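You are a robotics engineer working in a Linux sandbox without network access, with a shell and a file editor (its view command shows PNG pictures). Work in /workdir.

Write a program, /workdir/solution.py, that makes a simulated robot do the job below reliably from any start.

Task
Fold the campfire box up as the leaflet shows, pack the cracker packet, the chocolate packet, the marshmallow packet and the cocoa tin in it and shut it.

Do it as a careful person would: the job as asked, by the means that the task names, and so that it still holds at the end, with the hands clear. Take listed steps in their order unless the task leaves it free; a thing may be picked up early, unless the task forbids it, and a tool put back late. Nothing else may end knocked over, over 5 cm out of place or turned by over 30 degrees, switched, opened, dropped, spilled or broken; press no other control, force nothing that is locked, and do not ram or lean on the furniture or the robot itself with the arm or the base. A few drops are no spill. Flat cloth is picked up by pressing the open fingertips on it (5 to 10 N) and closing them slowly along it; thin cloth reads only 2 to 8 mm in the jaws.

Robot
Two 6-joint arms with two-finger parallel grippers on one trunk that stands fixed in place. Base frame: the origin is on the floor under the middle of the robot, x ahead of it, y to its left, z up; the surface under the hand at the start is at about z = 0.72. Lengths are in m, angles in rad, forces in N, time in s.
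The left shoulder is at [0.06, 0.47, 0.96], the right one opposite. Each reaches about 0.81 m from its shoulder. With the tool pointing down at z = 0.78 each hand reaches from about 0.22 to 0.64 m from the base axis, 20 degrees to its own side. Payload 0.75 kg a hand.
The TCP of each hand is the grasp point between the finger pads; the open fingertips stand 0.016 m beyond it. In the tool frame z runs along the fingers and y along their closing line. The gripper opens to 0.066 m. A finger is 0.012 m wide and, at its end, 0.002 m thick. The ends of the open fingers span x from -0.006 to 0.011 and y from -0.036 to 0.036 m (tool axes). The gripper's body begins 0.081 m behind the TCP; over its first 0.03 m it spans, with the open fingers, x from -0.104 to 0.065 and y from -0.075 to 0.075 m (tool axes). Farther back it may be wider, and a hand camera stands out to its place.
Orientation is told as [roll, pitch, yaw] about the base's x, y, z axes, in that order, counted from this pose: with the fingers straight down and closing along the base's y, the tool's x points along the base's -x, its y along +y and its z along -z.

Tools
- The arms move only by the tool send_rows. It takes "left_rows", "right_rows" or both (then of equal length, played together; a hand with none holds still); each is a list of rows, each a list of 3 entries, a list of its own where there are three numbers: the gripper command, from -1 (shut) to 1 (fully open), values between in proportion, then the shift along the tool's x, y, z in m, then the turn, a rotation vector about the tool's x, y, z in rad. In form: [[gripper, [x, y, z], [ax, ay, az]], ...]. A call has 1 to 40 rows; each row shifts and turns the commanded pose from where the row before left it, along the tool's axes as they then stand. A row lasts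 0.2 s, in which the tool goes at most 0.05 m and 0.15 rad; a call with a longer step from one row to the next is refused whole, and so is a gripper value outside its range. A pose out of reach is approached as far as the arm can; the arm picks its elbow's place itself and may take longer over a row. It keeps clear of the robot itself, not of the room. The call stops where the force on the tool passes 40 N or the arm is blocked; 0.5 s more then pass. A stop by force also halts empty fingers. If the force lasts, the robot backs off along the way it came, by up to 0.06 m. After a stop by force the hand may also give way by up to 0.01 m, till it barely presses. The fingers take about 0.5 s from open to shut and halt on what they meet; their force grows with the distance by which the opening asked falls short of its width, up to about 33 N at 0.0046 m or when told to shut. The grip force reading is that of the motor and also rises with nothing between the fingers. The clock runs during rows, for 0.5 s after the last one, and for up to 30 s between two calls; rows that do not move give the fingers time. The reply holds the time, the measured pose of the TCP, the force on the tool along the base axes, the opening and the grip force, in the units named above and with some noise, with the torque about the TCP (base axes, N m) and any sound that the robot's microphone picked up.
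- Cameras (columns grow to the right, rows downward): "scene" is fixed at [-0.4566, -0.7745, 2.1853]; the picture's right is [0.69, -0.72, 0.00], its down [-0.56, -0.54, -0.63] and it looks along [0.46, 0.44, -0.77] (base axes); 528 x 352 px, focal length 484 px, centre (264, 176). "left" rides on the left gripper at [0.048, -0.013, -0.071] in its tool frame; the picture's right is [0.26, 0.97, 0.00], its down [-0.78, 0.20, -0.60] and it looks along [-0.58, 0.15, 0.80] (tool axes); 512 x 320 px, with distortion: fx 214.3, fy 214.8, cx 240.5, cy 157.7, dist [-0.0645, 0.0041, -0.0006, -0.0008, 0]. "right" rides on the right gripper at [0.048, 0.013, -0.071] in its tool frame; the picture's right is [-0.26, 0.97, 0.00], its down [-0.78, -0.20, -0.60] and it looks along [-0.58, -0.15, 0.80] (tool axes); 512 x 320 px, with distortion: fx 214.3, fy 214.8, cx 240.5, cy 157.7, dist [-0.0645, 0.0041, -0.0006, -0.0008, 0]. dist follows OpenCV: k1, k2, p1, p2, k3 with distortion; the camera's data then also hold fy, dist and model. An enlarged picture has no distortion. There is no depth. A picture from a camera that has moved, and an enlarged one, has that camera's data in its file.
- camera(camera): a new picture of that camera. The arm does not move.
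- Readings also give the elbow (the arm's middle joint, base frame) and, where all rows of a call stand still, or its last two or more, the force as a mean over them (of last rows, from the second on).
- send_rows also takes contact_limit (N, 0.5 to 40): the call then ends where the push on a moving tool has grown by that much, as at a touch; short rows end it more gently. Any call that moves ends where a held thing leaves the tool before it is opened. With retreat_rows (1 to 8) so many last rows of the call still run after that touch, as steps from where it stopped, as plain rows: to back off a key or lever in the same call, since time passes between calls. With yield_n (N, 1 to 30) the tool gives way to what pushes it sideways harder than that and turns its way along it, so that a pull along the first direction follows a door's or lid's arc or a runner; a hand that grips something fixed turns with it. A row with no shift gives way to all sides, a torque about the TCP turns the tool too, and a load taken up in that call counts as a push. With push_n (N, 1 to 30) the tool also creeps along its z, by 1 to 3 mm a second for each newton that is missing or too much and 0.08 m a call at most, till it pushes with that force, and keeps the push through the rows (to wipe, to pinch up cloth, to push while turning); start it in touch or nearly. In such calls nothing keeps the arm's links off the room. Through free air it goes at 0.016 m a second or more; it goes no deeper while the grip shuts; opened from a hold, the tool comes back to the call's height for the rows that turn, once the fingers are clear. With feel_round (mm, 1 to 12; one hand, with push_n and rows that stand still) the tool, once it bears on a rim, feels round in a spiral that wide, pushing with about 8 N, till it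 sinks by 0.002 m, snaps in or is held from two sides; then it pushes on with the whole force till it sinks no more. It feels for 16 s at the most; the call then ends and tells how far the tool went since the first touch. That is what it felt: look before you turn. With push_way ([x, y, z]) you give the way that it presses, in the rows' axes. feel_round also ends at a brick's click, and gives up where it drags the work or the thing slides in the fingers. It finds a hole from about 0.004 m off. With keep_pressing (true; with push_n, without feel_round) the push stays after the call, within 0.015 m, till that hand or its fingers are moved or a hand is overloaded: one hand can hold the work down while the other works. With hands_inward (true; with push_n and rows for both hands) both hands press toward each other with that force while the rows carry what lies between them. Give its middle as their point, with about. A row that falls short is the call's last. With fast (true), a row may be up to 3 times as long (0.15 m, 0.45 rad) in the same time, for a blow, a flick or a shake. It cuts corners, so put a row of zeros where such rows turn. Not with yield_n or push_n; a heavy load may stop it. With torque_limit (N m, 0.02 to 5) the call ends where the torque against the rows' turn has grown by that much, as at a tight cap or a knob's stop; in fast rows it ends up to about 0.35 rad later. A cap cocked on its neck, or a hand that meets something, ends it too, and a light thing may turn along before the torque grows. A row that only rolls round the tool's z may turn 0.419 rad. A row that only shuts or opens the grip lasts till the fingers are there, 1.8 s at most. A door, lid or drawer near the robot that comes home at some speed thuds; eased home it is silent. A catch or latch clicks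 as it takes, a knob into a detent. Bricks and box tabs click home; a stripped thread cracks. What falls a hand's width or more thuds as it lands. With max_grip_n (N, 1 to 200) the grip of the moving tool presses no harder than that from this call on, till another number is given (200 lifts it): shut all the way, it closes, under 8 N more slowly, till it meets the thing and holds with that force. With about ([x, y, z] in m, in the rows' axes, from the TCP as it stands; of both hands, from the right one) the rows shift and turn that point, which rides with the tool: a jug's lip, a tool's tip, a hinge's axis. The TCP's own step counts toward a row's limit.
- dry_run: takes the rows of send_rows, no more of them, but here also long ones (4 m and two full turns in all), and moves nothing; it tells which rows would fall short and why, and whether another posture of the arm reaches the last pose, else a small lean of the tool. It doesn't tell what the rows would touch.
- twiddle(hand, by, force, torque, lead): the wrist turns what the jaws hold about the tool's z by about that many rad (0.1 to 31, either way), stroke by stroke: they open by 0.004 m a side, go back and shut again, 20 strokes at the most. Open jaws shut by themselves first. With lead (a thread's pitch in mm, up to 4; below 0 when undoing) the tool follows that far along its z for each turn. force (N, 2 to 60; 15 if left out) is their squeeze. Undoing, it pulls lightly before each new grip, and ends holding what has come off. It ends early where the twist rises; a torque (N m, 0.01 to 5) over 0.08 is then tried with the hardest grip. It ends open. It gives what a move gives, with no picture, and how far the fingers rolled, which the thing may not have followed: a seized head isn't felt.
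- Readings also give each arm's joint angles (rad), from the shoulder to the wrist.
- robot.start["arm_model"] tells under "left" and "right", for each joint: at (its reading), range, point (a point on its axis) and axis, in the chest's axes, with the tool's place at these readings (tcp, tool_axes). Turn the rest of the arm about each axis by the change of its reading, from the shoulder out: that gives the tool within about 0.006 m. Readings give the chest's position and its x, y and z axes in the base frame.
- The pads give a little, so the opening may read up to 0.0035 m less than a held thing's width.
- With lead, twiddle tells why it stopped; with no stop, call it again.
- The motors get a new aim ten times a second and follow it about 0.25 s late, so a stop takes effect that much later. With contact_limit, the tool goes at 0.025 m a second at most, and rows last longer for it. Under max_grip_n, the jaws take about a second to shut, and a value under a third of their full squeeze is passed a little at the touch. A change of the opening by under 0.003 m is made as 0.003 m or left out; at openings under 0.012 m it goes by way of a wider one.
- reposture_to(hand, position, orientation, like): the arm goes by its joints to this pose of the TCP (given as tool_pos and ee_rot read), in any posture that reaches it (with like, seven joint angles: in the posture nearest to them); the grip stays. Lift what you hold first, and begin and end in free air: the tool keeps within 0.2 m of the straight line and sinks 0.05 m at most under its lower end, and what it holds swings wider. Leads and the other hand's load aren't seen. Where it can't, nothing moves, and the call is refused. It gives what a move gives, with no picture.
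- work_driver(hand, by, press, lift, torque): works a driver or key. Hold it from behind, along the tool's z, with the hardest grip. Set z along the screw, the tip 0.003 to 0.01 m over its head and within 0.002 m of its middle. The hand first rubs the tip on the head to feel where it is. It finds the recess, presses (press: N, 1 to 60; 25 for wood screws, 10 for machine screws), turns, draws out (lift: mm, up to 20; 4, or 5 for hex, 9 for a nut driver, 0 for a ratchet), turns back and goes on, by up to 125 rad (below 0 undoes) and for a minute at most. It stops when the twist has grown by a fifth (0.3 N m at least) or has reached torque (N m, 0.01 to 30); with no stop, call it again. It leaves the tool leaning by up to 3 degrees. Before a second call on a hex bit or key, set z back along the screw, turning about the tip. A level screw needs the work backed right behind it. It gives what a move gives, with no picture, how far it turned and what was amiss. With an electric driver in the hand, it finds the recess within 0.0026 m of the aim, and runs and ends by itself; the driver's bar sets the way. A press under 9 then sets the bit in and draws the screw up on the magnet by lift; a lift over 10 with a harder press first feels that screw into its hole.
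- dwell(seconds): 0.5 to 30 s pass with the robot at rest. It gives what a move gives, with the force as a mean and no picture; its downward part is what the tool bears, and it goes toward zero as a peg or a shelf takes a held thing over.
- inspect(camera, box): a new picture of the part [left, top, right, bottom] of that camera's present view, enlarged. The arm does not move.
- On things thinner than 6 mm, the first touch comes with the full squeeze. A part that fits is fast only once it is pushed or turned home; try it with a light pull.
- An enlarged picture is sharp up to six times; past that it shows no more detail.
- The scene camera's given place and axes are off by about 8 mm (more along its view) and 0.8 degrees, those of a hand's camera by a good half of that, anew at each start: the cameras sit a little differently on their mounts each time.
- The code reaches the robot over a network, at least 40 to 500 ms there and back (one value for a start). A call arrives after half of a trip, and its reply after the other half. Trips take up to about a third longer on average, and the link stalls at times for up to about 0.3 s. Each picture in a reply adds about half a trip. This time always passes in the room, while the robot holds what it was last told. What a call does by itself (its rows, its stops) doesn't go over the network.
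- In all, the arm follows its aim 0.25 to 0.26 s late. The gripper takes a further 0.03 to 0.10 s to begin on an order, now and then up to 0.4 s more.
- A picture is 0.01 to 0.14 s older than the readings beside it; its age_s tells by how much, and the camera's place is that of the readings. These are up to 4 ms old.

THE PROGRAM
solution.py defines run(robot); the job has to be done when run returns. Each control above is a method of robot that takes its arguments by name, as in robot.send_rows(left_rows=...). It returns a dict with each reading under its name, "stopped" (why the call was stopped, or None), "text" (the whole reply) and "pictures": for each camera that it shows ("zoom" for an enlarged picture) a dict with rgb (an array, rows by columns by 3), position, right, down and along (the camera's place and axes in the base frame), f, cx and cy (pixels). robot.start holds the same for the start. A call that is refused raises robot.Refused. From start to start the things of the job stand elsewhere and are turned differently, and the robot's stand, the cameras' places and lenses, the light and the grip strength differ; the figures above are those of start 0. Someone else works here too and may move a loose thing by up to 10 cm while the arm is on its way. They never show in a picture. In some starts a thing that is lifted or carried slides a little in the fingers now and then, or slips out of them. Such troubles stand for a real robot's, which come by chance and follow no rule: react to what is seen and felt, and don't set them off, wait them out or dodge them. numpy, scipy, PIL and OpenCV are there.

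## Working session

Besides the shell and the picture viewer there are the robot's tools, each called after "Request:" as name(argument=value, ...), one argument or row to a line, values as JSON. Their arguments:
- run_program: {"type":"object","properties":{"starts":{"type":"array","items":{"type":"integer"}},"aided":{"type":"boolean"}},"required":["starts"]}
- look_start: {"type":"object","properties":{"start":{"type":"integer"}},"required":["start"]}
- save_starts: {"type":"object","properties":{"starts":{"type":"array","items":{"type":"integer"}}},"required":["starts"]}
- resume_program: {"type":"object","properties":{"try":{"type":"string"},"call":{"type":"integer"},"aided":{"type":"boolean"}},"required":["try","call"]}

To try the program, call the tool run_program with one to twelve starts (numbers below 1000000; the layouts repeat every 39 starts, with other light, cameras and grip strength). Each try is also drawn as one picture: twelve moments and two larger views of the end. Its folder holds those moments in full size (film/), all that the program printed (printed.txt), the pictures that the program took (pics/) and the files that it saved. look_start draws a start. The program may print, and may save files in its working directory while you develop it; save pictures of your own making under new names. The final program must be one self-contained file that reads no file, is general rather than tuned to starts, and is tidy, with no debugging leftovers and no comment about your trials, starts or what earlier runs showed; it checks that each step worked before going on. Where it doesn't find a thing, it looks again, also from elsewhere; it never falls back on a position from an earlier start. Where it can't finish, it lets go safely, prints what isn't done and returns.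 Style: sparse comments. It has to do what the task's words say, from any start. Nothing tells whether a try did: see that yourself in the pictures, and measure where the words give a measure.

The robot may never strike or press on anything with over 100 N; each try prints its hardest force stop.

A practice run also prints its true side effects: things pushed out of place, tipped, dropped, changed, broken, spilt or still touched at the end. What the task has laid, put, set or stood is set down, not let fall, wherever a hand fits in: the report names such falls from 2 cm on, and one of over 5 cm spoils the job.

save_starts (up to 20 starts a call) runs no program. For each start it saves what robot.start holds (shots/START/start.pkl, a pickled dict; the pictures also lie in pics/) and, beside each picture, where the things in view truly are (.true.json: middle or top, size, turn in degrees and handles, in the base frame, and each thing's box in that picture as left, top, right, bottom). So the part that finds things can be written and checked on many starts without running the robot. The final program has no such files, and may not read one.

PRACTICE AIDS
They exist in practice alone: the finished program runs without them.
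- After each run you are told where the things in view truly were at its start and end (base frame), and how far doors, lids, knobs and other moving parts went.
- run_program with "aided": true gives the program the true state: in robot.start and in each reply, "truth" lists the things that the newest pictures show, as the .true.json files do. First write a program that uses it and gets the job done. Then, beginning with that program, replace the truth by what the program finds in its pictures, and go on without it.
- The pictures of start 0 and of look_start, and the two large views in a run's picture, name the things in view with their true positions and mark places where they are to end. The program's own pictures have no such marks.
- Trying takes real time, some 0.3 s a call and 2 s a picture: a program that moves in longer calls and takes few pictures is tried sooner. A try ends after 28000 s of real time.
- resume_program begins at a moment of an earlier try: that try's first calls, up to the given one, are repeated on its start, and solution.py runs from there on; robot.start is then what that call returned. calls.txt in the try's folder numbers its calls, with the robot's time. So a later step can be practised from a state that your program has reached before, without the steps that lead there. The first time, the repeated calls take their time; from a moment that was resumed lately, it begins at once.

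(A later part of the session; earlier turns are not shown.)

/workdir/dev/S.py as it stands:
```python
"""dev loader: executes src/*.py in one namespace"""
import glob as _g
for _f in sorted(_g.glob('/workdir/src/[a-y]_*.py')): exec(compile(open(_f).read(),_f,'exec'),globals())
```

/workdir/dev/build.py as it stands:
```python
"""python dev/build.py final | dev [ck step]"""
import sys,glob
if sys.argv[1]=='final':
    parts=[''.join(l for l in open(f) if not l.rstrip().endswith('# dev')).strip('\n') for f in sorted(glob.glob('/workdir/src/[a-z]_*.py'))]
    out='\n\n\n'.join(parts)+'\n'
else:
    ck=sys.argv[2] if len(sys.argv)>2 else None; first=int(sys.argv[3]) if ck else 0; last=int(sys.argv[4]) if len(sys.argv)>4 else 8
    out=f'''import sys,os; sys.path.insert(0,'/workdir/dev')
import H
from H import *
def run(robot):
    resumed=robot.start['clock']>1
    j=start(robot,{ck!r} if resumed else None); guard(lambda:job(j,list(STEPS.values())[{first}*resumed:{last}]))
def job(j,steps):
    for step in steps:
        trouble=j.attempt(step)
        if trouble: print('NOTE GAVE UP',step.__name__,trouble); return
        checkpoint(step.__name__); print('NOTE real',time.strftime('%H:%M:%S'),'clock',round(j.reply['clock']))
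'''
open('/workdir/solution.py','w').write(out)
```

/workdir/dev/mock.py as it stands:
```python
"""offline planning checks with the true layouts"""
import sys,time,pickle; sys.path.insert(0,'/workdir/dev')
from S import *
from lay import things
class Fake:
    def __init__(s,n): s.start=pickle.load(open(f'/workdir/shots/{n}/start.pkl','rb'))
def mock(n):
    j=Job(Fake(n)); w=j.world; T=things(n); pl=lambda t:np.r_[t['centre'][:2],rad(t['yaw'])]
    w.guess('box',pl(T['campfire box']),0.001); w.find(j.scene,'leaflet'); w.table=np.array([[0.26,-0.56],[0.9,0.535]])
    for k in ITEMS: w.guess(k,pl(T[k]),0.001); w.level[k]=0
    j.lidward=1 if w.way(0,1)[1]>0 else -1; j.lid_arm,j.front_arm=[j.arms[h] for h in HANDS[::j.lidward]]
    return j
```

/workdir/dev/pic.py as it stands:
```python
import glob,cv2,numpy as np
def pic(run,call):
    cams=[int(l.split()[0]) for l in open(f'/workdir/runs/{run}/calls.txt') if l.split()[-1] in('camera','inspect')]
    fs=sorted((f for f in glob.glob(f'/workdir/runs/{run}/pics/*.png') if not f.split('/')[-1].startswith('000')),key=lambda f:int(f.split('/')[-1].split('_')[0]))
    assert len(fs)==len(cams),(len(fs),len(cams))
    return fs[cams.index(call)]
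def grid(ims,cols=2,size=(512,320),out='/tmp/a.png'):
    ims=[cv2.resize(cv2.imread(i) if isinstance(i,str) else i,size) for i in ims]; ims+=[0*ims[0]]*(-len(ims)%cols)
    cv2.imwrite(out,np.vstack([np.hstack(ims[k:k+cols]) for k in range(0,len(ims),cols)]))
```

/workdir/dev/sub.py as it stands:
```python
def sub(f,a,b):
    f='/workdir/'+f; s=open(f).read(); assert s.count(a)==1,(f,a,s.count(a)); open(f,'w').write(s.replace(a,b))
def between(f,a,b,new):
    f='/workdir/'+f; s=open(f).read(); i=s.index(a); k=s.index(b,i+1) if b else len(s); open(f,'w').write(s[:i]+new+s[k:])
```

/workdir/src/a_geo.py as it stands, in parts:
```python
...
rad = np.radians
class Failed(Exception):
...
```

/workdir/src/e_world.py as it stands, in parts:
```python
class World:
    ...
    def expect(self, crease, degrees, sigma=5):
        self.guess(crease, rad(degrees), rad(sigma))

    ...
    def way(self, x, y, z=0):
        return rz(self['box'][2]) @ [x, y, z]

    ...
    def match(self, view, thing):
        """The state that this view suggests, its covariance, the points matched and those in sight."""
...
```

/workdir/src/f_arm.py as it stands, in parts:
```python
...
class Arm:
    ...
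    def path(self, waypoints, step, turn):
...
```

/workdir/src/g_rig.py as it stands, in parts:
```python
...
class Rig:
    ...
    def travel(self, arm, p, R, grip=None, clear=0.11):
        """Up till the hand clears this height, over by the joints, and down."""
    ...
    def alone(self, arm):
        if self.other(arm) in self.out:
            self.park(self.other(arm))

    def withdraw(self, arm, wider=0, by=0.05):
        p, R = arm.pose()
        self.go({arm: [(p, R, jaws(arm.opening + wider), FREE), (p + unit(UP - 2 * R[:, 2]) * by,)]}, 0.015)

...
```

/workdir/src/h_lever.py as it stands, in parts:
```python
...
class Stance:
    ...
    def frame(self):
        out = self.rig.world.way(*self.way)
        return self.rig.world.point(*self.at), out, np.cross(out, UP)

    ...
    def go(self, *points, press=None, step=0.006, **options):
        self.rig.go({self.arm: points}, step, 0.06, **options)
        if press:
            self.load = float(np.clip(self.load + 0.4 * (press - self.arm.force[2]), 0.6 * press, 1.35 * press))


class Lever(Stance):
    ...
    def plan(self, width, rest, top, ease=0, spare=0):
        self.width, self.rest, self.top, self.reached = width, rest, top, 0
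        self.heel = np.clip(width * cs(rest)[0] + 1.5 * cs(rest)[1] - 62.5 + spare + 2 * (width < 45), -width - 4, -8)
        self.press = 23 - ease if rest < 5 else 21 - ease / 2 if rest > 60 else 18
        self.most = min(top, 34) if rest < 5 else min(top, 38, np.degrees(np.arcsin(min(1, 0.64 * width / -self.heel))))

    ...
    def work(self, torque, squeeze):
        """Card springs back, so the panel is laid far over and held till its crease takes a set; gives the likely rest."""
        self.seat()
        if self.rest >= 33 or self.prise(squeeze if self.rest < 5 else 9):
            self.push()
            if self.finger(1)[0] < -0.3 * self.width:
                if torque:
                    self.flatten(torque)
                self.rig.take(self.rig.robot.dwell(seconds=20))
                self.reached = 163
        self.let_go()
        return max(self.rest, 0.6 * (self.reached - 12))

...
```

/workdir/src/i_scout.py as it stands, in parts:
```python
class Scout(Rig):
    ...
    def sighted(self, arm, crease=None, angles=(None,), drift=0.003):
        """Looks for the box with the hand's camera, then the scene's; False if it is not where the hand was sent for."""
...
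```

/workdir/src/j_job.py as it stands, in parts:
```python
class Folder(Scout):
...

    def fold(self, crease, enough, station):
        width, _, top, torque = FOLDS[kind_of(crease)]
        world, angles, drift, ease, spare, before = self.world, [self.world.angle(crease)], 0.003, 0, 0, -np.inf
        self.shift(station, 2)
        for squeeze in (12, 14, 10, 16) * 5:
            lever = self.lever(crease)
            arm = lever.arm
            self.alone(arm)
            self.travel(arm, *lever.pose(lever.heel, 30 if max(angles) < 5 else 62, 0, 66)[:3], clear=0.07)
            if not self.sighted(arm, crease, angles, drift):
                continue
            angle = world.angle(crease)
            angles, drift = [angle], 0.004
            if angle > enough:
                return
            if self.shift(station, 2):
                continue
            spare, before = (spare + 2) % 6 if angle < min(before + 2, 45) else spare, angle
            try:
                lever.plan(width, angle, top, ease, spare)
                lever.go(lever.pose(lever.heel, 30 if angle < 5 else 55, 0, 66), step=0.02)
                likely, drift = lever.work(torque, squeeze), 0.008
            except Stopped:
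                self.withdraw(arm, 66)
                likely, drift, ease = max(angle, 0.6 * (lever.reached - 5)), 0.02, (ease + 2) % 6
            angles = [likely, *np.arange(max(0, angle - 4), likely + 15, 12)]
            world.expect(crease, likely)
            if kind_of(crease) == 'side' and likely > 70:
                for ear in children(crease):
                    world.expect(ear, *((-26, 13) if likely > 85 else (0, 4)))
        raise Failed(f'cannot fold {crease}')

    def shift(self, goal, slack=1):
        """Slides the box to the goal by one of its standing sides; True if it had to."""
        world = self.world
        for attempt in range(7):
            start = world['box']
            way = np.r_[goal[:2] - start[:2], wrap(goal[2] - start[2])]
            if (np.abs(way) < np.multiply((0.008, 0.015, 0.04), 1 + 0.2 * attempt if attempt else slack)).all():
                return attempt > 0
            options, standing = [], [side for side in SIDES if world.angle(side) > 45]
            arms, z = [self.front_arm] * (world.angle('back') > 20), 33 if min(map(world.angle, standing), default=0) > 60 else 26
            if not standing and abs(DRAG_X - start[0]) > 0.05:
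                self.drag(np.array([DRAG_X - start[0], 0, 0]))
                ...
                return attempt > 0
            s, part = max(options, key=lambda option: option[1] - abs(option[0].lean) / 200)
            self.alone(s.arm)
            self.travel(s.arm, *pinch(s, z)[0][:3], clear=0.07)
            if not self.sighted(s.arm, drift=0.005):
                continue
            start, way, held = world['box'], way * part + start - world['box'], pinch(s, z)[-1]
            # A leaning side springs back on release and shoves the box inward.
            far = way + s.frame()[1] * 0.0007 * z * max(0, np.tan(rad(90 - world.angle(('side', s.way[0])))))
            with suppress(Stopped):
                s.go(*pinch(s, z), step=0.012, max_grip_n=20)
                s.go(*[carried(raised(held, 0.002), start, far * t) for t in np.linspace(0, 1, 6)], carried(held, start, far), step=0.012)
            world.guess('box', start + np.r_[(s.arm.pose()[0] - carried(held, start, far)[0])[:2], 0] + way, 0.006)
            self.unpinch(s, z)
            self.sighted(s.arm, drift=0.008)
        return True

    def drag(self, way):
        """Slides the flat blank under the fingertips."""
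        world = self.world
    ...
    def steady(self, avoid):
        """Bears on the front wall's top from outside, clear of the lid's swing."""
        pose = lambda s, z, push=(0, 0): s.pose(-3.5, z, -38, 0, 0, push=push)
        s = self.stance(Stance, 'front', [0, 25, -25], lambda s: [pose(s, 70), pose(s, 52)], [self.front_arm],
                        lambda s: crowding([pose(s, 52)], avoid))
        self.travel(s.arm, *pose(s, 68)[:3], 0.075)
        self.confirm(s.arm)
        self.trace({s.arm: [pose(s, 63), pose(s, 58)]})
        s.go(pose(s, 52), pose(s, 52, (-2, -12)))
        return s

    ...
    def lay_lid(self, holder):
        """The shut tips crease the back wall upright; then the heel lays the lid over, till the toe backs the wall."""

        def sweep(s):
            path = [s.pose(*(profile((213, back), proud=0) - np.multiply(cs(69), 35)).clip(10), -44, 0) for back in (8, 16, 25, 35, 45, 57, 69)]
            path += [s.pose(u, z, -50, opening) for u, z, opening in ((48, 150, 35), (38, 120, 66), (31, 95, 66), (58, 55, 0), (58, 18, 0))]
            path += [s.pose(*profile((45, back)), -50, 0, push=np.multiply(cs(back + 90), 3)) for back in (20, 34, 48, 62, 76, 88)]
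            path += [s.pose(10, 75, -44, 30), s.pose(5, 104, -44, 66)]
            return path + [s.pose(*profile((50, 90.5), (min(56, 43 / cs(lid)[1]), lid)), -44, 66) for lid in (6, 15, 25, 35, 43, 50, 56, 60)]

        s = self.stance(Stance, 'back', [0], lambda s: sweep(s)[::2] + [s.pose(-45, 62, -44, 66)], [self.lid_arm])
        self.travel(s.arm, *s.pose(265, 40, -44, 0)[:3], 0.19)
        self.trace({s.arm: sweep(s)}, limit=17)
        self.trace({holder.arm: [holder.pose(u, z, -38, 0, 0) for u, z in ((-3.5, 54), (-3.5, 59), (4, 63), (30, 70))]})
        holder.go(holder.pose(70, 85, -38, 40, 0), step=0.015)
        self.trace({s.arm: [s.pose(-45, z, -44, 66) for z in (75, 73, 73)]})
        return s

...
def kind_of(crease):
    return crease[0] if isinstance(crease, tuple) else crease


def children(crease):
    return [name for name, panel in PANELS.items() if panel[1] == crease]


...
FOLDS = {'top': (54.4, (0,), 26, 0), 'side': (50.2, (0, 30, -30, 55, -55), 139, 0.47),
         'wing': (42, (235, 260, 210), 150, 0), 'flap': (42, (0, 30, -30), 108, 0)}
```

```bash
cd /workdir && cat > dev/fw <<'EOF'
#!/bin/bash
# dev/fw RUN_startS first last : log lines with the lid's creases only
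awk -v a=$2 -v b=$3 '{ if (match($0,/^#[0-9]+/)) n=substr($0,2,RLENGTH-1)+0; if (n>=a && n<=b) print }' runs/$1/out.txt | sed -E 's/ e\[[^]]*\]//g; s/ (lbe|rbe|lfe|rfe|fw|iw|wt|front|top|inner|ls|rs)=[-0-9]+//g' | cut -c1-${4:-170}
EOF
chmod +x dev/fw; dev/fw 090_start28 759 1240 140 | grep -E "VIEW|move . A\[[^ ]* [^ ]* (9|10)\.|grip.*S(9|1[0-9]) " | head -90
```

```text
#763 grip A[-16.2 3.8] B[40.8 2.0] o57.1 S9 Fz24 lf=55 b[3 -0 -0]  
#764 1629 move l A[-16.6 4.2 9.5] B[35.8 12.9] o53.1 S0 F[4 4 21] T-0.81 lf=55 b[2 -0 -0]  
  VIEW 769 left ok n124 0.98 flap=54 | lf=55 b[2 -1 -0]
#780 grip A[-13.7 4.1] B[41.6 2.5] o55.4 S13 Fz24 lf=55 b[2 -1 -0]  
#782 grip A[-13.5 4.1] B[41.5 2.3] o55.1 S16 Fz27 lf=55 b[2 -1 -0]  
#783 1664 move l A[-13.4 4.1 9.5] B[35.7 12.3] o49.8 S0 F[4 4 21] T-0.71 lf=55 b[1 -1 -0]  
  VIEW 788 left ok n117 0.97 flap=54 | lf=55 b[2 -0 -0]
#799 grip A[-19.3 3.9] B[40.8 2.1] o60.1 S9 Fz22 lf=55 b[2 -0 -0]  
#801 grip A[-19.2 4.0] B[40.8 2.0] o60.1 S10 Fz24 lf=55 b[2 -0 -0]  
#802 1696 move l A[-18.9 4.1 9.4] B[32.9 12.7] o52.5 S0 F[2 2 18] T-0.69 lf=55 b[2 -0 -0]  
  VIEW 807 left ok n105 0.97 flap=54 lw=11 | lf=55 b[1 -2 -0]
#817 grip A[-17.7 3.9] B[41.0 4.1] o58.7 S9 Fz21 lf=55 b[2 -2 -0]  
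#818 1725 move l A[-17.6 4.3 9.5] B[33.5 12.8] o51.8 S0 F[4 3 16] T-0.58 lf=55 b[2 -2 -0]  
  VIEW 829 left ok n103 0.94 flap=54 lw=9 | lf=55 b[1 -3 -1]
#844 1775 move l A[-16.1 4.0 9.2] B[33.5 12.0] o50.2 S0 F[3 5 14] T-0.59 lf=55 b[1 -3 -1]  
  VIEW 855 left ok n108 0.89 flap=54 lw=16 | lf=55 b[2 -3 -1]
#864 grip A[-17.6 3.9] B[40.8 3.9] o58.4 S9 Fz22 lf=55 b[2 -4 -1]  
#865 1814 move l A[-17.5 4.1 9.3] B[33.7 12.5] o51.8 S0 F[4 4 17] T-0.67 lf=55 b[2 -4 -1]  
  VIEW 876 left ok n110 0.95 flap=55 lw=11 | lf=55 b[2 -3 -1]
#885 grip A[-16.1 3.7] B[41.6 3.2] o57.8 S9 Fz21 lf=55 b[1 -3 -1]  
#886 1853 move l A[-15.9 4.0 9.1] B[34.9 12.1] o51.5 S0 F[2 3 17] T-0.70 lf=55 b[1 -3 -1]  
  VIEW 897 left BAD n106 0.85 flap=55 lw=30 | lf=55 b[1 -4 -1]
  VIEW 897 left ok n106 0.85 flap=55 lw=10 | lf=55 b[1 -2 -1]
#906 grip A[-18.3 4.0] B[42.4 3.4] o60.7 S9 Fz19 lf=55 b[-0 -2 -1]  
#908 grip A[-18.3 3.9] B[42.4 3.6] o60.7 S10 Fz20 lf=55 b[-0 -2 -1]  
#909 1895 move l A[-18.5 4.0 9.0] B[35.3 12.6] o54.5 S0 F[3 4 17] T-0.65 lf=55 b[-0 -2 -1]  
  VIEW 920 left ok n111 0.93 flap=55 lw=7 | lf=55 b[1 -2 -0]
#929 grip A[-16.2 3.8] B[40.9 3.8] o57.1 S10 Fz18 lf=55 b[1 -3 -0]  
#930 1935 move l A[-16.0 4.1 9.5] B[34.1 12.5] o50.8 S0 F[1 2 16] T-0.58 lf=55 b[1 -3 -0]  
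  VIEW 941 left ok n112 0.96 flap=55 lw=5 | lf=55 b[2 -3 -0]
#953 grip A[-13.5 3.8] B[41.5 2.4] o55.1 S13 Fz24 lf=55 llw=1 b[1 -3 -0]  
#955 grip A[-13.5 3.8] B[41.6 2.2] o55.1 S16 Fz26 lf=55 b[1 -3 -0]  
#956 1984 move l A[-13.4 3.7 9.6] B[40.0 12.7] o54.1 S14 F[6 5 22] T-0.99 lf=55 llw=16 b[1 -3 -0]  
#957 grip A[-13.5 3.7] B[39.8 13.0] o54.1 S16 Fz23 lf=55 llw=16 b[1 -3 -0]  
  VIEW 963 left ok n120 0.97 flap=55 lw=13 | lf=55 llw=5 b[2 -3 -1]
#972 grip A[-16.9 3.8] B[40.2 3.7] o57.1 S9 Fz21 lf=55 llw=5 b[2 -3 -1]  
#973 2020 move l A[-16.8 3.8 9.4] B[38.8 13.0] o56.4 S6 F[5 3 18] T-0.90 lf=55 llw=19 b[2 -3 -1]  
  VIEW 984 left ok n105 0.88 flap=55 lw=28 | lf=55 llw=26 b[1 -2 -1]
#993 grip A[-19.4 3.7] B[36.7 3.3] o56.1 S9 Fz17 lf=55 llw=26 b[1 -2 -1]  
#995 grip A[-19.3 3.6] B[36.5 3.3] o55.8 S9 Fz18 lf=55 llw=26 b[1 -2 -1]  
#996 2074 move l A[-19.7 4.0 9.2] B[33.1 12.6] o53.5 S5 F[5 2 20] T-0.75 lf=55 llw=42 b[1 -2 -1]  
#997 2075 move l A[-19.7 3.9 9.5] B[33.1 12.7] o53.5 S6 F[6 3 20] T-0.75 lf=55 llw=42 b[1 -2 -1]  
#998 grip A[-18.2 4.0] B[32.9 12.7] o51.8 S10 Fz21 lf=55 llw=42 b[1 -2 -1]  
#999 2077 move l A[-18.2 3.9 9.9] B[32.8 12.8] o51.8 S10 F[9 5 25] T-0.71 lf=55 llw=42 b[1 -2 -1]  
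#1000 grip A[-17.4 3.9] B[32.6 12.9] o50.8 S13 Fz25 lf=55 llw=43 b[1 -2 -1]  
#1002 grip A[-13.5 4.1] B[28.3 17.5] o43.9 S9 Fz22 lf=55 llw=55 b[1 -2 -1]  
  VIEW 1011 left ok n128 0.98 flap=55 lw=40 | lf=55 llw=37 b[3 -2 -1]
  VIEW 1014 left ok n56 1.00 flap=55 lw=40 | llw=37 b[2 -0 -1]
  VIEW 1019 left ok n55 1.00 flap=55 lw=40 | llw=37 b[1 -0 -1]
  VIEW 1021 left ok n121 0.97 flap=55 lw=39 | lf=55 llw=37 b[1 -1 -1]
  VIEW 1053 left ok n100 0.93 flap=55 lw=95 | lf=55 llw=90 b[0 -1 -1]
  VIEW 1055 left ok n62 0.98 flap=55 lw=95 rw=-3 | lf=55 llw=90 b[1 -0 -0]
#1065 grip A[-17.4 3.1] B[40.4 1.1] o57.8 S9 Fz21 lf=55 llw=90 b[1 -0 -0]  
#1067 grip A[-17.4 3.0] B[40.4 1.0] o57.8 S10 Fz22 lf=55 llw=90 b[1 -0 -0]  
#1068 2223 move l A[-17.6 3.3 9.4] B[32.0 11.5] o50.2 S0 F[3 2 26] T-0.79 lf=55 llw=90 b[1 -0 -0]  
  VIEW 1073 left ok n106 1.00 flap=55 lw=95 rw=-2 | lf=55 llw=90 b[1 0 -0]
#1084 grip A[-15.1 3.1] B[39.6 1.7] o54.8 S12 Fz24 lf=55 llw=90 b[1 0 -0]  
#1086 grip A[-15.1 3.2] B[39.4 2.0] o54.5 S13 Fz22 lf=55 llw=90 b[1 0 -0]  
#1087 2255 move l A[-15.3 3.4 9.5] B[30.6 11.1] o46.5 S0 F[4 3 25] T-0.90 lf=55 llw=90 b[1 0 -0]  
  VIEW 1092 left ok n107 1.00 flap=55 lw=95 | lf=55 llw=90 b[2 -3 0]
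#1102 grip A[-13.3 3.3] B[40.4 1.3] o53.8 S10 Fz23 lf=55 llw=90 b[2 -3 0]  
#1104 grip A[-13.4 3.2] B[40.4 1.4] o53.8 S9 Fz24 lf=55 llw=90 rlw=1 b[2 -3 0]  
#1105 2287 move l A[-13.7 3.6 9.7] B[31.6 11.3] o45.9 S0 F[7 4 24] T-0.86 lf=55 llw=90 b[2 -3 0]  
  VIEW 1110 left ok n111 0.99 flap=55 lw=95 | lf=55 llw=89 b[2 -1 -0]
#1120 grip A[-16.4 3.4] B[40.4 1.5] o56.8 S14 Fz20 lf=55 llw=89 b[2 -1 -0]  
#1122 grip A[-16.1 3.3] B[40.2 1.2] o56.4 S13 Fz23 lf=55 llw=89 b[2 -1 -0]  
#1124 grip A[-16.0 3.2] B[40.3 1.1] o56.4 S16 Fz26 lf=55 llw=89 b[2 -1 -0]  
#1125 2330 move l A[-16.5 3.6 9.9] B[38.0 13.2] o55.4 S14 F[9 6 21] T-1.04 lf=55 llw=89 rlw=17 b[2 -1 -0]  
#1126 grip A[-16.6 3.6] B[37.9 13.4] o55.4 S16 Fz18 lf=55 llw=89 rlw=17 b[2 -1 -0]  
  VIEW 1132 left ok n86 0.92 flap=55 lw=95 rw=8 | lf=55 llw=89 rlw=10 b[0 -3 0]
#1141 grip A[-19.7 3.4] B[38.4 3.4] o58.1 S10 Fz18 lf=55 llw=89 rlw=10 b[1 -3 0]  
#1142 2368 move l A[-20.2 3.7 9.4] B[36.4 13.1] o57.4 S6 F[4 3 18] T-0.93 lf=55 llw=89 rlw=24 b[1 -3 0]  
#1145 grip A[-20.3 3.7] B[32.1 21.7] o55.4 S9 Fz18 lf=55 llw=89 rlw=37 b[1 -3 0]  
  VIEW 1153 left ok n116 1.00 flap=55 lw=95 rw=32 | lf=55 llw=89 rlw=28 b[2 -3 -0]
#1163 2420 move l A[-23.9 3.7 9.6] B[29.9 12.8] o54.5 S9 F[5 2 19] T-0.75 lf=55 llw=89 rlw=46 b[2 -3 -0]  
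#1164 2422 move l A[-23.7 3.8 9.9] B[29.6 13.1] o54.1 S8 F[2 2 18] T-0.45 lf=55 llw=89 rlw=46 b[2 -3 -0]  
  VIEW 1179 left ok n119 0.97 flap=55 lw=95 rw=46 | lf=55 llw=89 rlw=40 b[1 -3 -0]
  VIEW 1210 left ok n113 1.00 flap=55 lw=95 rw=82 | lf=55 llw=89 rlw=87 b[2 -1 -1]
  VIEW 1212 left ok n52 1.00 flap=55 lw=95 rw=82 | b[1 0 -1]
  VIEW 1217 left ok n53 1.00 flap=55 lw=95 rw=82 | llw=89 b[2 0 -1]
  VIEW 1219 left ok n106 0.98 flap=55 lw=95 rw=83 | lf=55 llw=89 rlw=87 b[2 -2 -1]
```

```bash
cd /workdir && cat dev/passes.py; head -5 runs/092_start396/calls.txt; sed -n 812,880p runs/092_start396/calls.txt | awk '{printf "%s ", $0; if (NR%4==0) print ""}' | cut -c1-200
```

```text
"""one line per lever pass: seat readings and how far the crease went"""
import sys,re,glob
for d in sorted(sum((glob.glob(f'/workdir/runs/{a}*') for a in sys.argv[1:]),[])):
    cur=None; print(d.split('/')[-1])
    def flush():
        if cur and cur['seat']: print('  ',cur['n'],cur['arm'],' '.join(cur['seat']),'| heel',cur['h0'],'>',cur['h1'],'|',cur['a0'],'>',cur['max'],'>',cur['last'],cur['err'])
    for l in open(d+'/out.txt'):
        m=re.match(r'#(\d+) (\d+ )?(\S+)',l)
        if not m: continue
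        ang={k:int(v) for k,v in re.findall(r'(\w+)=(-?\d+)',l) if k in('ls','rs','llw','rlw','lf','wt')}
        if m[3]=='fold': flush(); cur=dict(n=m[1],seat=[],err='',a=ang,all=[],max='',last='',a0='',h0='',h1='',arm=l.split()[3][0])
        elif cur and m[3] in('seat','move','grip','let_go','flatten','withdraw') and not cur.get('done'):
            a=re.search(r'A\[(\S+) ([-.\d]+)',l)
            if m[3]=='seat':
                r=re.search(r'A\[\S+ \S+ (\S+)\].*F\[\S+ \S+ (\S+)\] T(\S+)',l); cur['h0']=a[1]
                if float(r[2])>14: cur['seat'].append('%s/%s/%s'%r.groups())
            if m[3]=='grip' and a and len(cur['all'])<12: cur['h1']=a[1]
            cur['all'].append(ang)
            ks={k for x in cur['all'] for k in x}
            if ks:
                k=max(ks,key=lambda k:max(abs(x.get(k,0)-cur['a'].get(k,0)) for x in cur['all']))
                cur.update(a0='%s %d'%(k,cur['a'].get(k,0)),max=max(x.get(k,0) for x in cur['all']),last=ang.get(k,0))
            if 'ERR' in l: cur['err']+=' '+m[3]+':'+('held' if 'held' in l else 'force' if 'force' in l else 'other')
        elif cur: cur['done']=1
    flush()
1 0.9 s send_rows
2 1.9 s reposture_to
3 6.7 s send_rows
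4 7.8 s send_rows
5 8.8 s reposture_to
812 1717.8 s camera 813 1719.9 s send_rows 814 1721.7 s send_rows 815 1723.3 s send_rows 
816 1724.5 s send_rows 817 1726.2 s send_rows 818 1727.5 s send_rows 819 1728.7 s send_rows 
820 1729.9 s send_rows 821 1731.1 s send_rows 822 1732.3 s send_rows 823 1733.5 s send_rows 
824 1734.7 s send_rows 825 1735.9 s send_rows 826 1737.5 s send_rows 827 1738.7 s send_rows 
828 1740.2 s send_rows 829 1741.4 s send_rows 830 1742.5 s send_rows 831 1743.7 s send_rows 
832 1744.6 s send_rows 833 1746.3 s send_rows 834 1747.2 s send_rows 835 1748.8 s send_rows 
836 1749.8 s send_rows 837 1751.1 s send_rows 838 1752.1 s send_rows 839 1753.2 s send_rows 
840 1754.4 s send_rows 841 1755.6 s send_rows 842 1756.8 s send_rows 843 1758.5 s send_rows 
844 1759.5 s send_rows 845 1764.6 s send_rows 846 1766.6 s send_rows 847 1769.1 s send_rows 
848 1769.3 s camera 849 1772.0 s send_rows 850 1774.1 s send_rows 851 1775.5 s send_rows 
852 1777.0 s send_rows 853 1778.8 s send_rows 854 1779.8 s send_rows 855 1781.0 s send_rows 
856 1782.2 s send_rows 857 1783.4 s send_rows 858 1784.6 s send_rows 859 1785.8 s send_rows 
860 1787.0 s send_rows 861 1788.1 s send_rows 862 1789.3 s send_rows 863 1791.0 s send_rows 
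864 1792.1 s send_rows 865 1793.7 s send_rows 866 1795.0 s send_rows 867 1796.6 s send_rows 
868 1798.3 s send_rows 869 1799.9 s send_rows 870 1801.6 s send_rows 871 1802.6 s send_rows 
872 1804.2 s send_rows 873 1805.2 s send_rows 874 1806.5 s send_rows 875 1807.5 s send_rows 
876 1808.7 s send_rows 877 1809.6 s send_rows 878 1810.8 s send_rows 879 1811.8 s send_rows 
880 1813.0 s send_rows 
```

```bash
cd /workdir && grep -E "camera|inspect" runs/092_start396/calls.txt | awk '$1>700 && $1<1760 {printf "%s ", $1}'; echo; python - <<'EOF'
import sys; sys.path.insert(0,'dev')
from pic import *
calls=[int(l.split()[0]) for l in open('runs/092_start396/calls.txt') if l.split()[-1]=='camera' and 740<int(l.split()[0])<900]
print(calls)
grid([pic('092_start396',c) for c in calls[-6:]],2,(640,400))
EOF
```

```text
712 742 744 762 778 780 785 787 812 848 885 911 937 957 983 1000 1023 1048 1064 1091 1118 1138 1165 1181 1210 1212 1214 1250 1275 1302 1318 1336 1361 1386 1388 1393 1395 1415 1441 1462 1478 1503 1530 1557 1584 1609 1625 1641 1661 1663 1665 1686 1724 1749 1753 
[742, 744, 762, 778, 780, 785, 787, 812, 848, 885]
```

View /tmp/a.png

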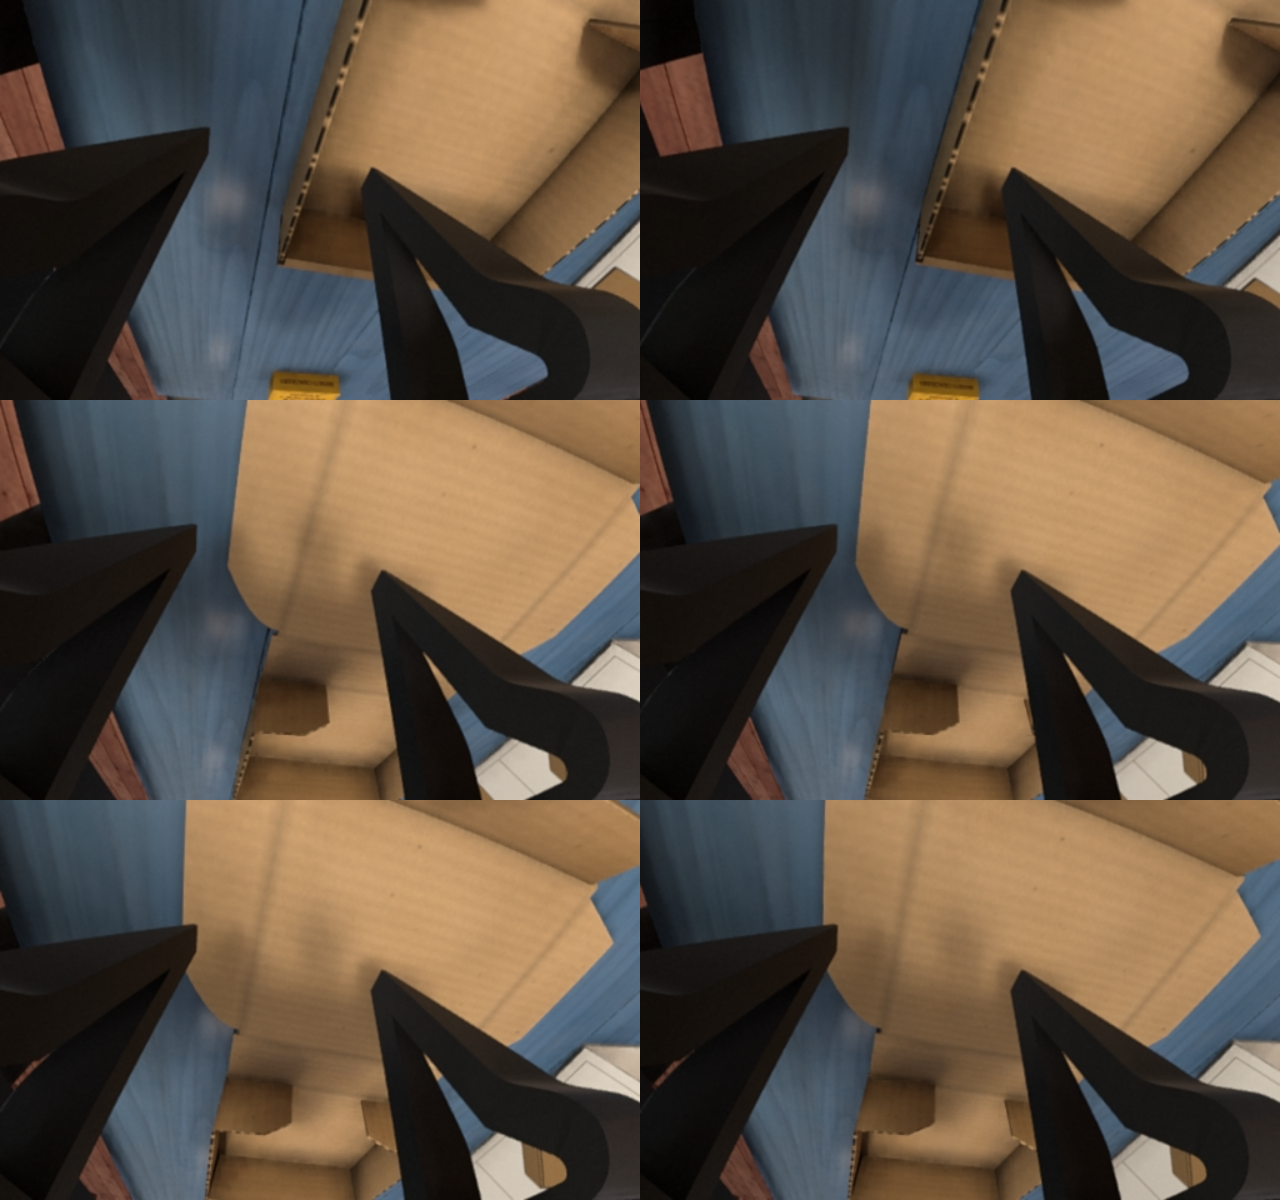

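```bash
cd /workdir && cat > dev/felt.py <<'EOF'
"""per lever pass: true start/max angle and the squeeze felt once the hand has rolled"""
import sys,re,glob,numpy as np
rows=[]
for d in sorted(sum((glob.glob(f'/workdir/runs/{a}*/out.txt') for a in sys.argv[1:]),[])):
    cur=None
    def flush():
        if cur and cur['all']:
            ks={k for x in cur['all'] for k in x}
            k=max(ks,key=lambda k:max(abs(x.get(k,0)-cur['a'].get(k,0)) for x in cur['all']),default='')
            gain=max(x.get(k,0) for x in cur['all'])-cur['a'].get(k,0)
            rows.append((d.split('/')[-2],cur['n'],k if gain>3 else '-',cur['a'].get(k,0) if gain>3 else 0,gain,cur['S']))
    for l in open(d):
        m=re.match(r'#(\d+) (\d+ )?(\S+)',l)
        if not m: continue
        ang={k:int(v) for k,v in re.findall(r'(\w+)=(-?\d+)',l) if k in('ls','rs','llw','rlw','lf','wt')}
        if m[3]=='fold': flush(); cur=dict(n=m[1],a=ang,all=[],S=[],roll=0)
        elif cur and m[3] in('seat','move','grip','flatten') and not cur.get('done'):
            cur['all'].append(ang)
            r=re.search(r'A\[\S+ \S+ (\S+)\]',l)
            if r and m[3]=='move': cur['roll']=float(r[1])
            s=re.search(r' o(\S+) S(\d+)',l)
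            if cur['roll']>5 and s and float(s[1])>13: cur['S'].append(int(s[2]))
        elif cur: cur['done']=1
    flush()
import collections
for name,sel in (('miss',lambda r:r[4]<=3),('gain<15',lambda r:3<r[4]<15),('gain>=15,start<33',lambda r:r[4]>=15 and r[3]<33),('start 33-60',lambda r:r[4]>=15 and 33<=r[3]<60),('start>=60',lambda r:r[4]>=15 and r[3]>=60)):
    print(name,sorted(collections.Counter(max(r[5],default=-1) for r in rows if sel(r)).items()))
print([r for r in rows if r[4]>=15 and max(r[5],default=0)<4][:20])
print([r for r in rows if r[4]<=3 and max(r[5],default=0)>=4][:20])
EOF
python dev/felt.py 083 090
```

```text
miss [(-1, 2), (0, 75), (1, 9), (8, 1)]
gain<15 [(6, 2), (7, 2), (8, 8), (9, 9), (10, 7), (11, 5), (12, 7), (13, 13), (14, 7), (15, 3), (16, 1), (17, 1), (20, 1)]
gain>=15,start<33 [(1, 2), (2, 3), (4, 2), (6, 6), (7, 19), (8, 48), (9, 40), (10, 40), (11, 28), (12, 41), (13, 62), (14, 30), (15, 12), (16, 8), (18, 1), (20, 2), (23, 1)]
start 33-60 [(0, 20), (1, 14), (2, 18), (3, 12), (4, 6), (5, 2), (6, 4), (7, 3), (8, 2), (13, 1), (14, 1)]
start>=60 [(0, 39), (1, 6), (2, 13), (3, 6), (4, 6), (5, 11), (6, 26), (7, 15), (8, 7)]
[('083_start0', '346', 'rs', 64, 69, [0, 0, 0, 0, 0, 0, 0, 0, 0, 0, 0, 0, 0, 3]), ('083_start0', '369', 'rs', 74, 63, [0, 0, 0, 0, 0, 0, 0, 0, 0, 0, 0, 2]), ('083_start0', '399', 'rs', 77, 60, [0, 0, 0, 0, 0, 0, 0, 0, 0, 0, 0, 2]), ('083_start0', '422', 'rs', 79, 58, [0, 0, 0, 0, 0, 0, 0, 0, 0, 0, 0, 2]), ('083_start0', '444', 'rs', 80, 57, [0, 0, 0, 0, 0, 0, 0, 0, 0, 0, 0, 1]), ('083_start0', '711', 'lf', 33, 69, [0, 2, 0, 0, 2, 0, 0, 0, 0, 0, 0, 0, 0]), ('083_start0', '846', 'llw', 37, 113, [0, 0, 0, 0, 0, 1, 0, 0, 0, 0, 0, 0, 0, 0, 0]), ('083_start0', '1055', 'rlw', 38, 104, [0, 3, 0, 0, 0, 3, 0, 2, 1, 0, 0, 0, 0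, 0, 0]), ('083_start0', '1092', 'rlw', 86, 73, [0, 0, 0, 0, 0, 0, 0, 0, 0, 0, 0, 0]), ('083_start10', '224', 'rs', 38, 85, [0, 0, 0, 0, 0, 3, 0, 0, 0, 0, 0, 0, 0, 1, 0]), ('083_start10', '443', 'rs', 69, 67, [0, 0, 0, 0, 0, 0, 0, 0, 0, 0, 0, 0, 0, 2]), ('083_start10', '781', 'lf', 34, 68, [0, 3, 0, 0, 1, 0, 0, 0, 0, 0, 0, 0, 0]), ('083_start10', '893', 'llw', 75, 81, [0, 0, 0, 0, 0, 0, 0, 0, 0, 0, 0, 0, 0, 0]), ('083_start10', '1035', 'rlw', 67, 91, [0, 0, 0, 0, 0, 0, 0, 0, 0, 0, 0, 0, 0, 0, 0, 0]), ('083_start11', '197', 'rs', 39, 86, [0, 0, 0, 0, 0, 0, 0, 0, 0, 0, 0, 0, 0]), ('083_start11', '308', 'ls', 36, 90, [0, 2, 0, 0, 2, 0, 0, 0, 0, 0, 0, 0, 0, 0, 0, 0]), ('083_start11', '360', 'ls', 71, 67, [0, 0, 0, 0, 0, 0, 0, 0, 0, 0, 0, 0, 0, 3, 2]), ('083_start11', '397', 'ls', 79, 59, [0, 0, 0, 0, 0, 0, 0, 0, 0, 0, 0, 2]), ('083_start11', '429', 'ls', 80, 59, [0, 0, 0, 0, 0, 0, 0, 0, 0, 0, 0, 2, 2]), ('083_start17', '208', 'ls', 34, 94, [0, 0, 0, 0, 0, 0, 0, 1, 0, 0, 0, 0, 0, 0, 0])]
[('090_start29', '220', '-', 0, 1, [0, 0, 0, 0, 0, 8, 0])]
```

```bash
cd /workdir && python - <<'EOF'
import sys; sys.path.insert(0,'dev')
from sub import *
between('src/j_job.py',"    def fold(self, crease, enough, station):","    def shift(self, goal",'''    def fold(self, crease, enough, station):
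        width, _, top, torque = FOLDS[kind_of(crease)]
        world, angles, drift, before = self.world, [self.world.angle(crease)], 0.003, -np.inf
        ease = spare = rest = shifted = 0
        self.shift(station, 2)
        for squeeze in (12, 14, 10, 16) * 5:
            lever = self.lever(crease)
            arm = lever.arm
            self.alone(arm)
            self.travel(arm, *lever.pose(lever.heel, 30 if max(angles) < 5 else 62, 0, 66)[:3], clear=0.07)
            if not self.sighted(arm, crease, angles, drift):
                continue
            angle = world.angle(crease)
            angles, drift = [angle], 0.004
            if angle > enough:
                return
            shifted = not shifted and self.shift(station, 2)
            if shifted:
                continue
            # From above, a flat panel can pass for a half-raised one.
            stuck, before = angle < min(before + 2, 55), angle
            rest, spare = 0 if angle < 12 or stuck and rest else angle, (spare + 2 * stuck) % 6
            try:
                lever.plan(width, rest, top, ease, spare)
                lever.go(lever.pose(lever.heel, 30 if angle < 12 else 55, 0, 66), step=0.02)
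                likely, drift = max(angle, lever.work(torque, squeeze)), 0.008
            except Stopped:
                self.withdraw(arm, 66)
                likely, drift, ease = max(angle, 0.6 * (lever.reached - 5)), 0.02, (ease + 2) % 6
            angles = [likely, *np.arange(0 if angle < 55 else angle - 4, likely + 15, 12)]
            world.expect(crease, likely)
            if kind_of(crease) == 'side' and likely > 70:
                for ear in children(crease):
                    world.expect(ear, *((-26, 13) if likely > 85 else (0, 4)))
        raise Failed(f'cannot fold {crease}')

''')
sub('src/h_lever.py',"        return max(self.rest, 0.6 * (self.reached - 12))","        return 0.6 * (self.reached - 12)")
sub('src/j_job.py',"""        world = self.world
        for attempt in range(7):""","""        world, shove = self.world, {-1: 0, 1: 0}
        for attempt in range(7):""")
sub('src/j_job.py',"""            far = way + s.frame()[1] * 0.0007 * z * max(0, np.tan(rad(90 - world.angle(('side', s.way[0])))))
""","""            side, out = s.way[0], s.frame()[1]
            far = way + out * (shove[side] + 0.0007 * z * max(0, np.tan(rad(90 - world.angle(('side', side))))))
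""")
sub('src/j_job.py',"""            self.sighted(s.arm, drift=0.008)
        return True
""","""            self.sighted(s.arm, drift=0.008)
            if np.linalg.norm(way[:2]) < 0.04:
                shove[side] = np.clip(shove[side] + 0.7 * (start + way - world['box']) @ out, -0.02, 0.025)
        return True
""")
sub('src/j_job.py','''        """Bears on the front wall's top from outside, clear of the lid's swing."""
        pose = lambda s, z, push=(0, 0): s.pose(-3.5, z, -38, 0, 0, push=push)''','''        """Bears on the front wall's top with the upper finger, which keeps the hand clear of the flap's swing."""
        pose = lambda s, z, push=(0, 0): s.pose(-3.5, z, -38, 62, push=push)''')
sub('src/j_job.py',"holder.pose(u, z, -38, 0, 0) for u, z in","holder.pose(u, z, -38, 62) for u, z in")
EOF
grep -n "way = \|self.way" src/h_lever.py | head; grep -n "PANELS" src/b_shapes.py | head -3; sed -n '/^PANELS/,/^CREASES/p' src/b_shapes.py | head -40
```

```text
28:        _, _, at, self.way = PANELS[crease]
29:        self.at = at * [1000, 1000, 0] + np.abs(self.way[[1, 0, 2]]) * along
33:        out = self.rig.world.way(*self.way)
67:PANELS = make_panels()
68:CREASES = [name for name, panel in PANELS.items() if panel[3].any()]
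74:    for name, (_, parent, crease, way) in PANELS.items():
PANELS = make_panels()
CREASES = [name for name, panel in PANELS.items() if panel[3].any()]
```

```bash
cd /workdir
python dev/fuzz.py "[0,3]" 0.03 2>&1 | tail -12 && python dev/build.py dev
```

```text
NOTE trouble tuck_ears Slipped('x')
NOTE trouble lock_front Failed('the box has moved')
NOTE trouble fill Failed('the things do not lie clear of the lid')
NOTE trouble fill Failed('the things do not lie clear of the lid')
0/0  942 calls
NOTE trouble raise_sides Stopped('x')
NOTE trouble tuck_ears Slipped('x')
NOTE trouble lock_front Slipped('x')
NOTE trouble shut Slipped('x')
3/3  975 calls
```

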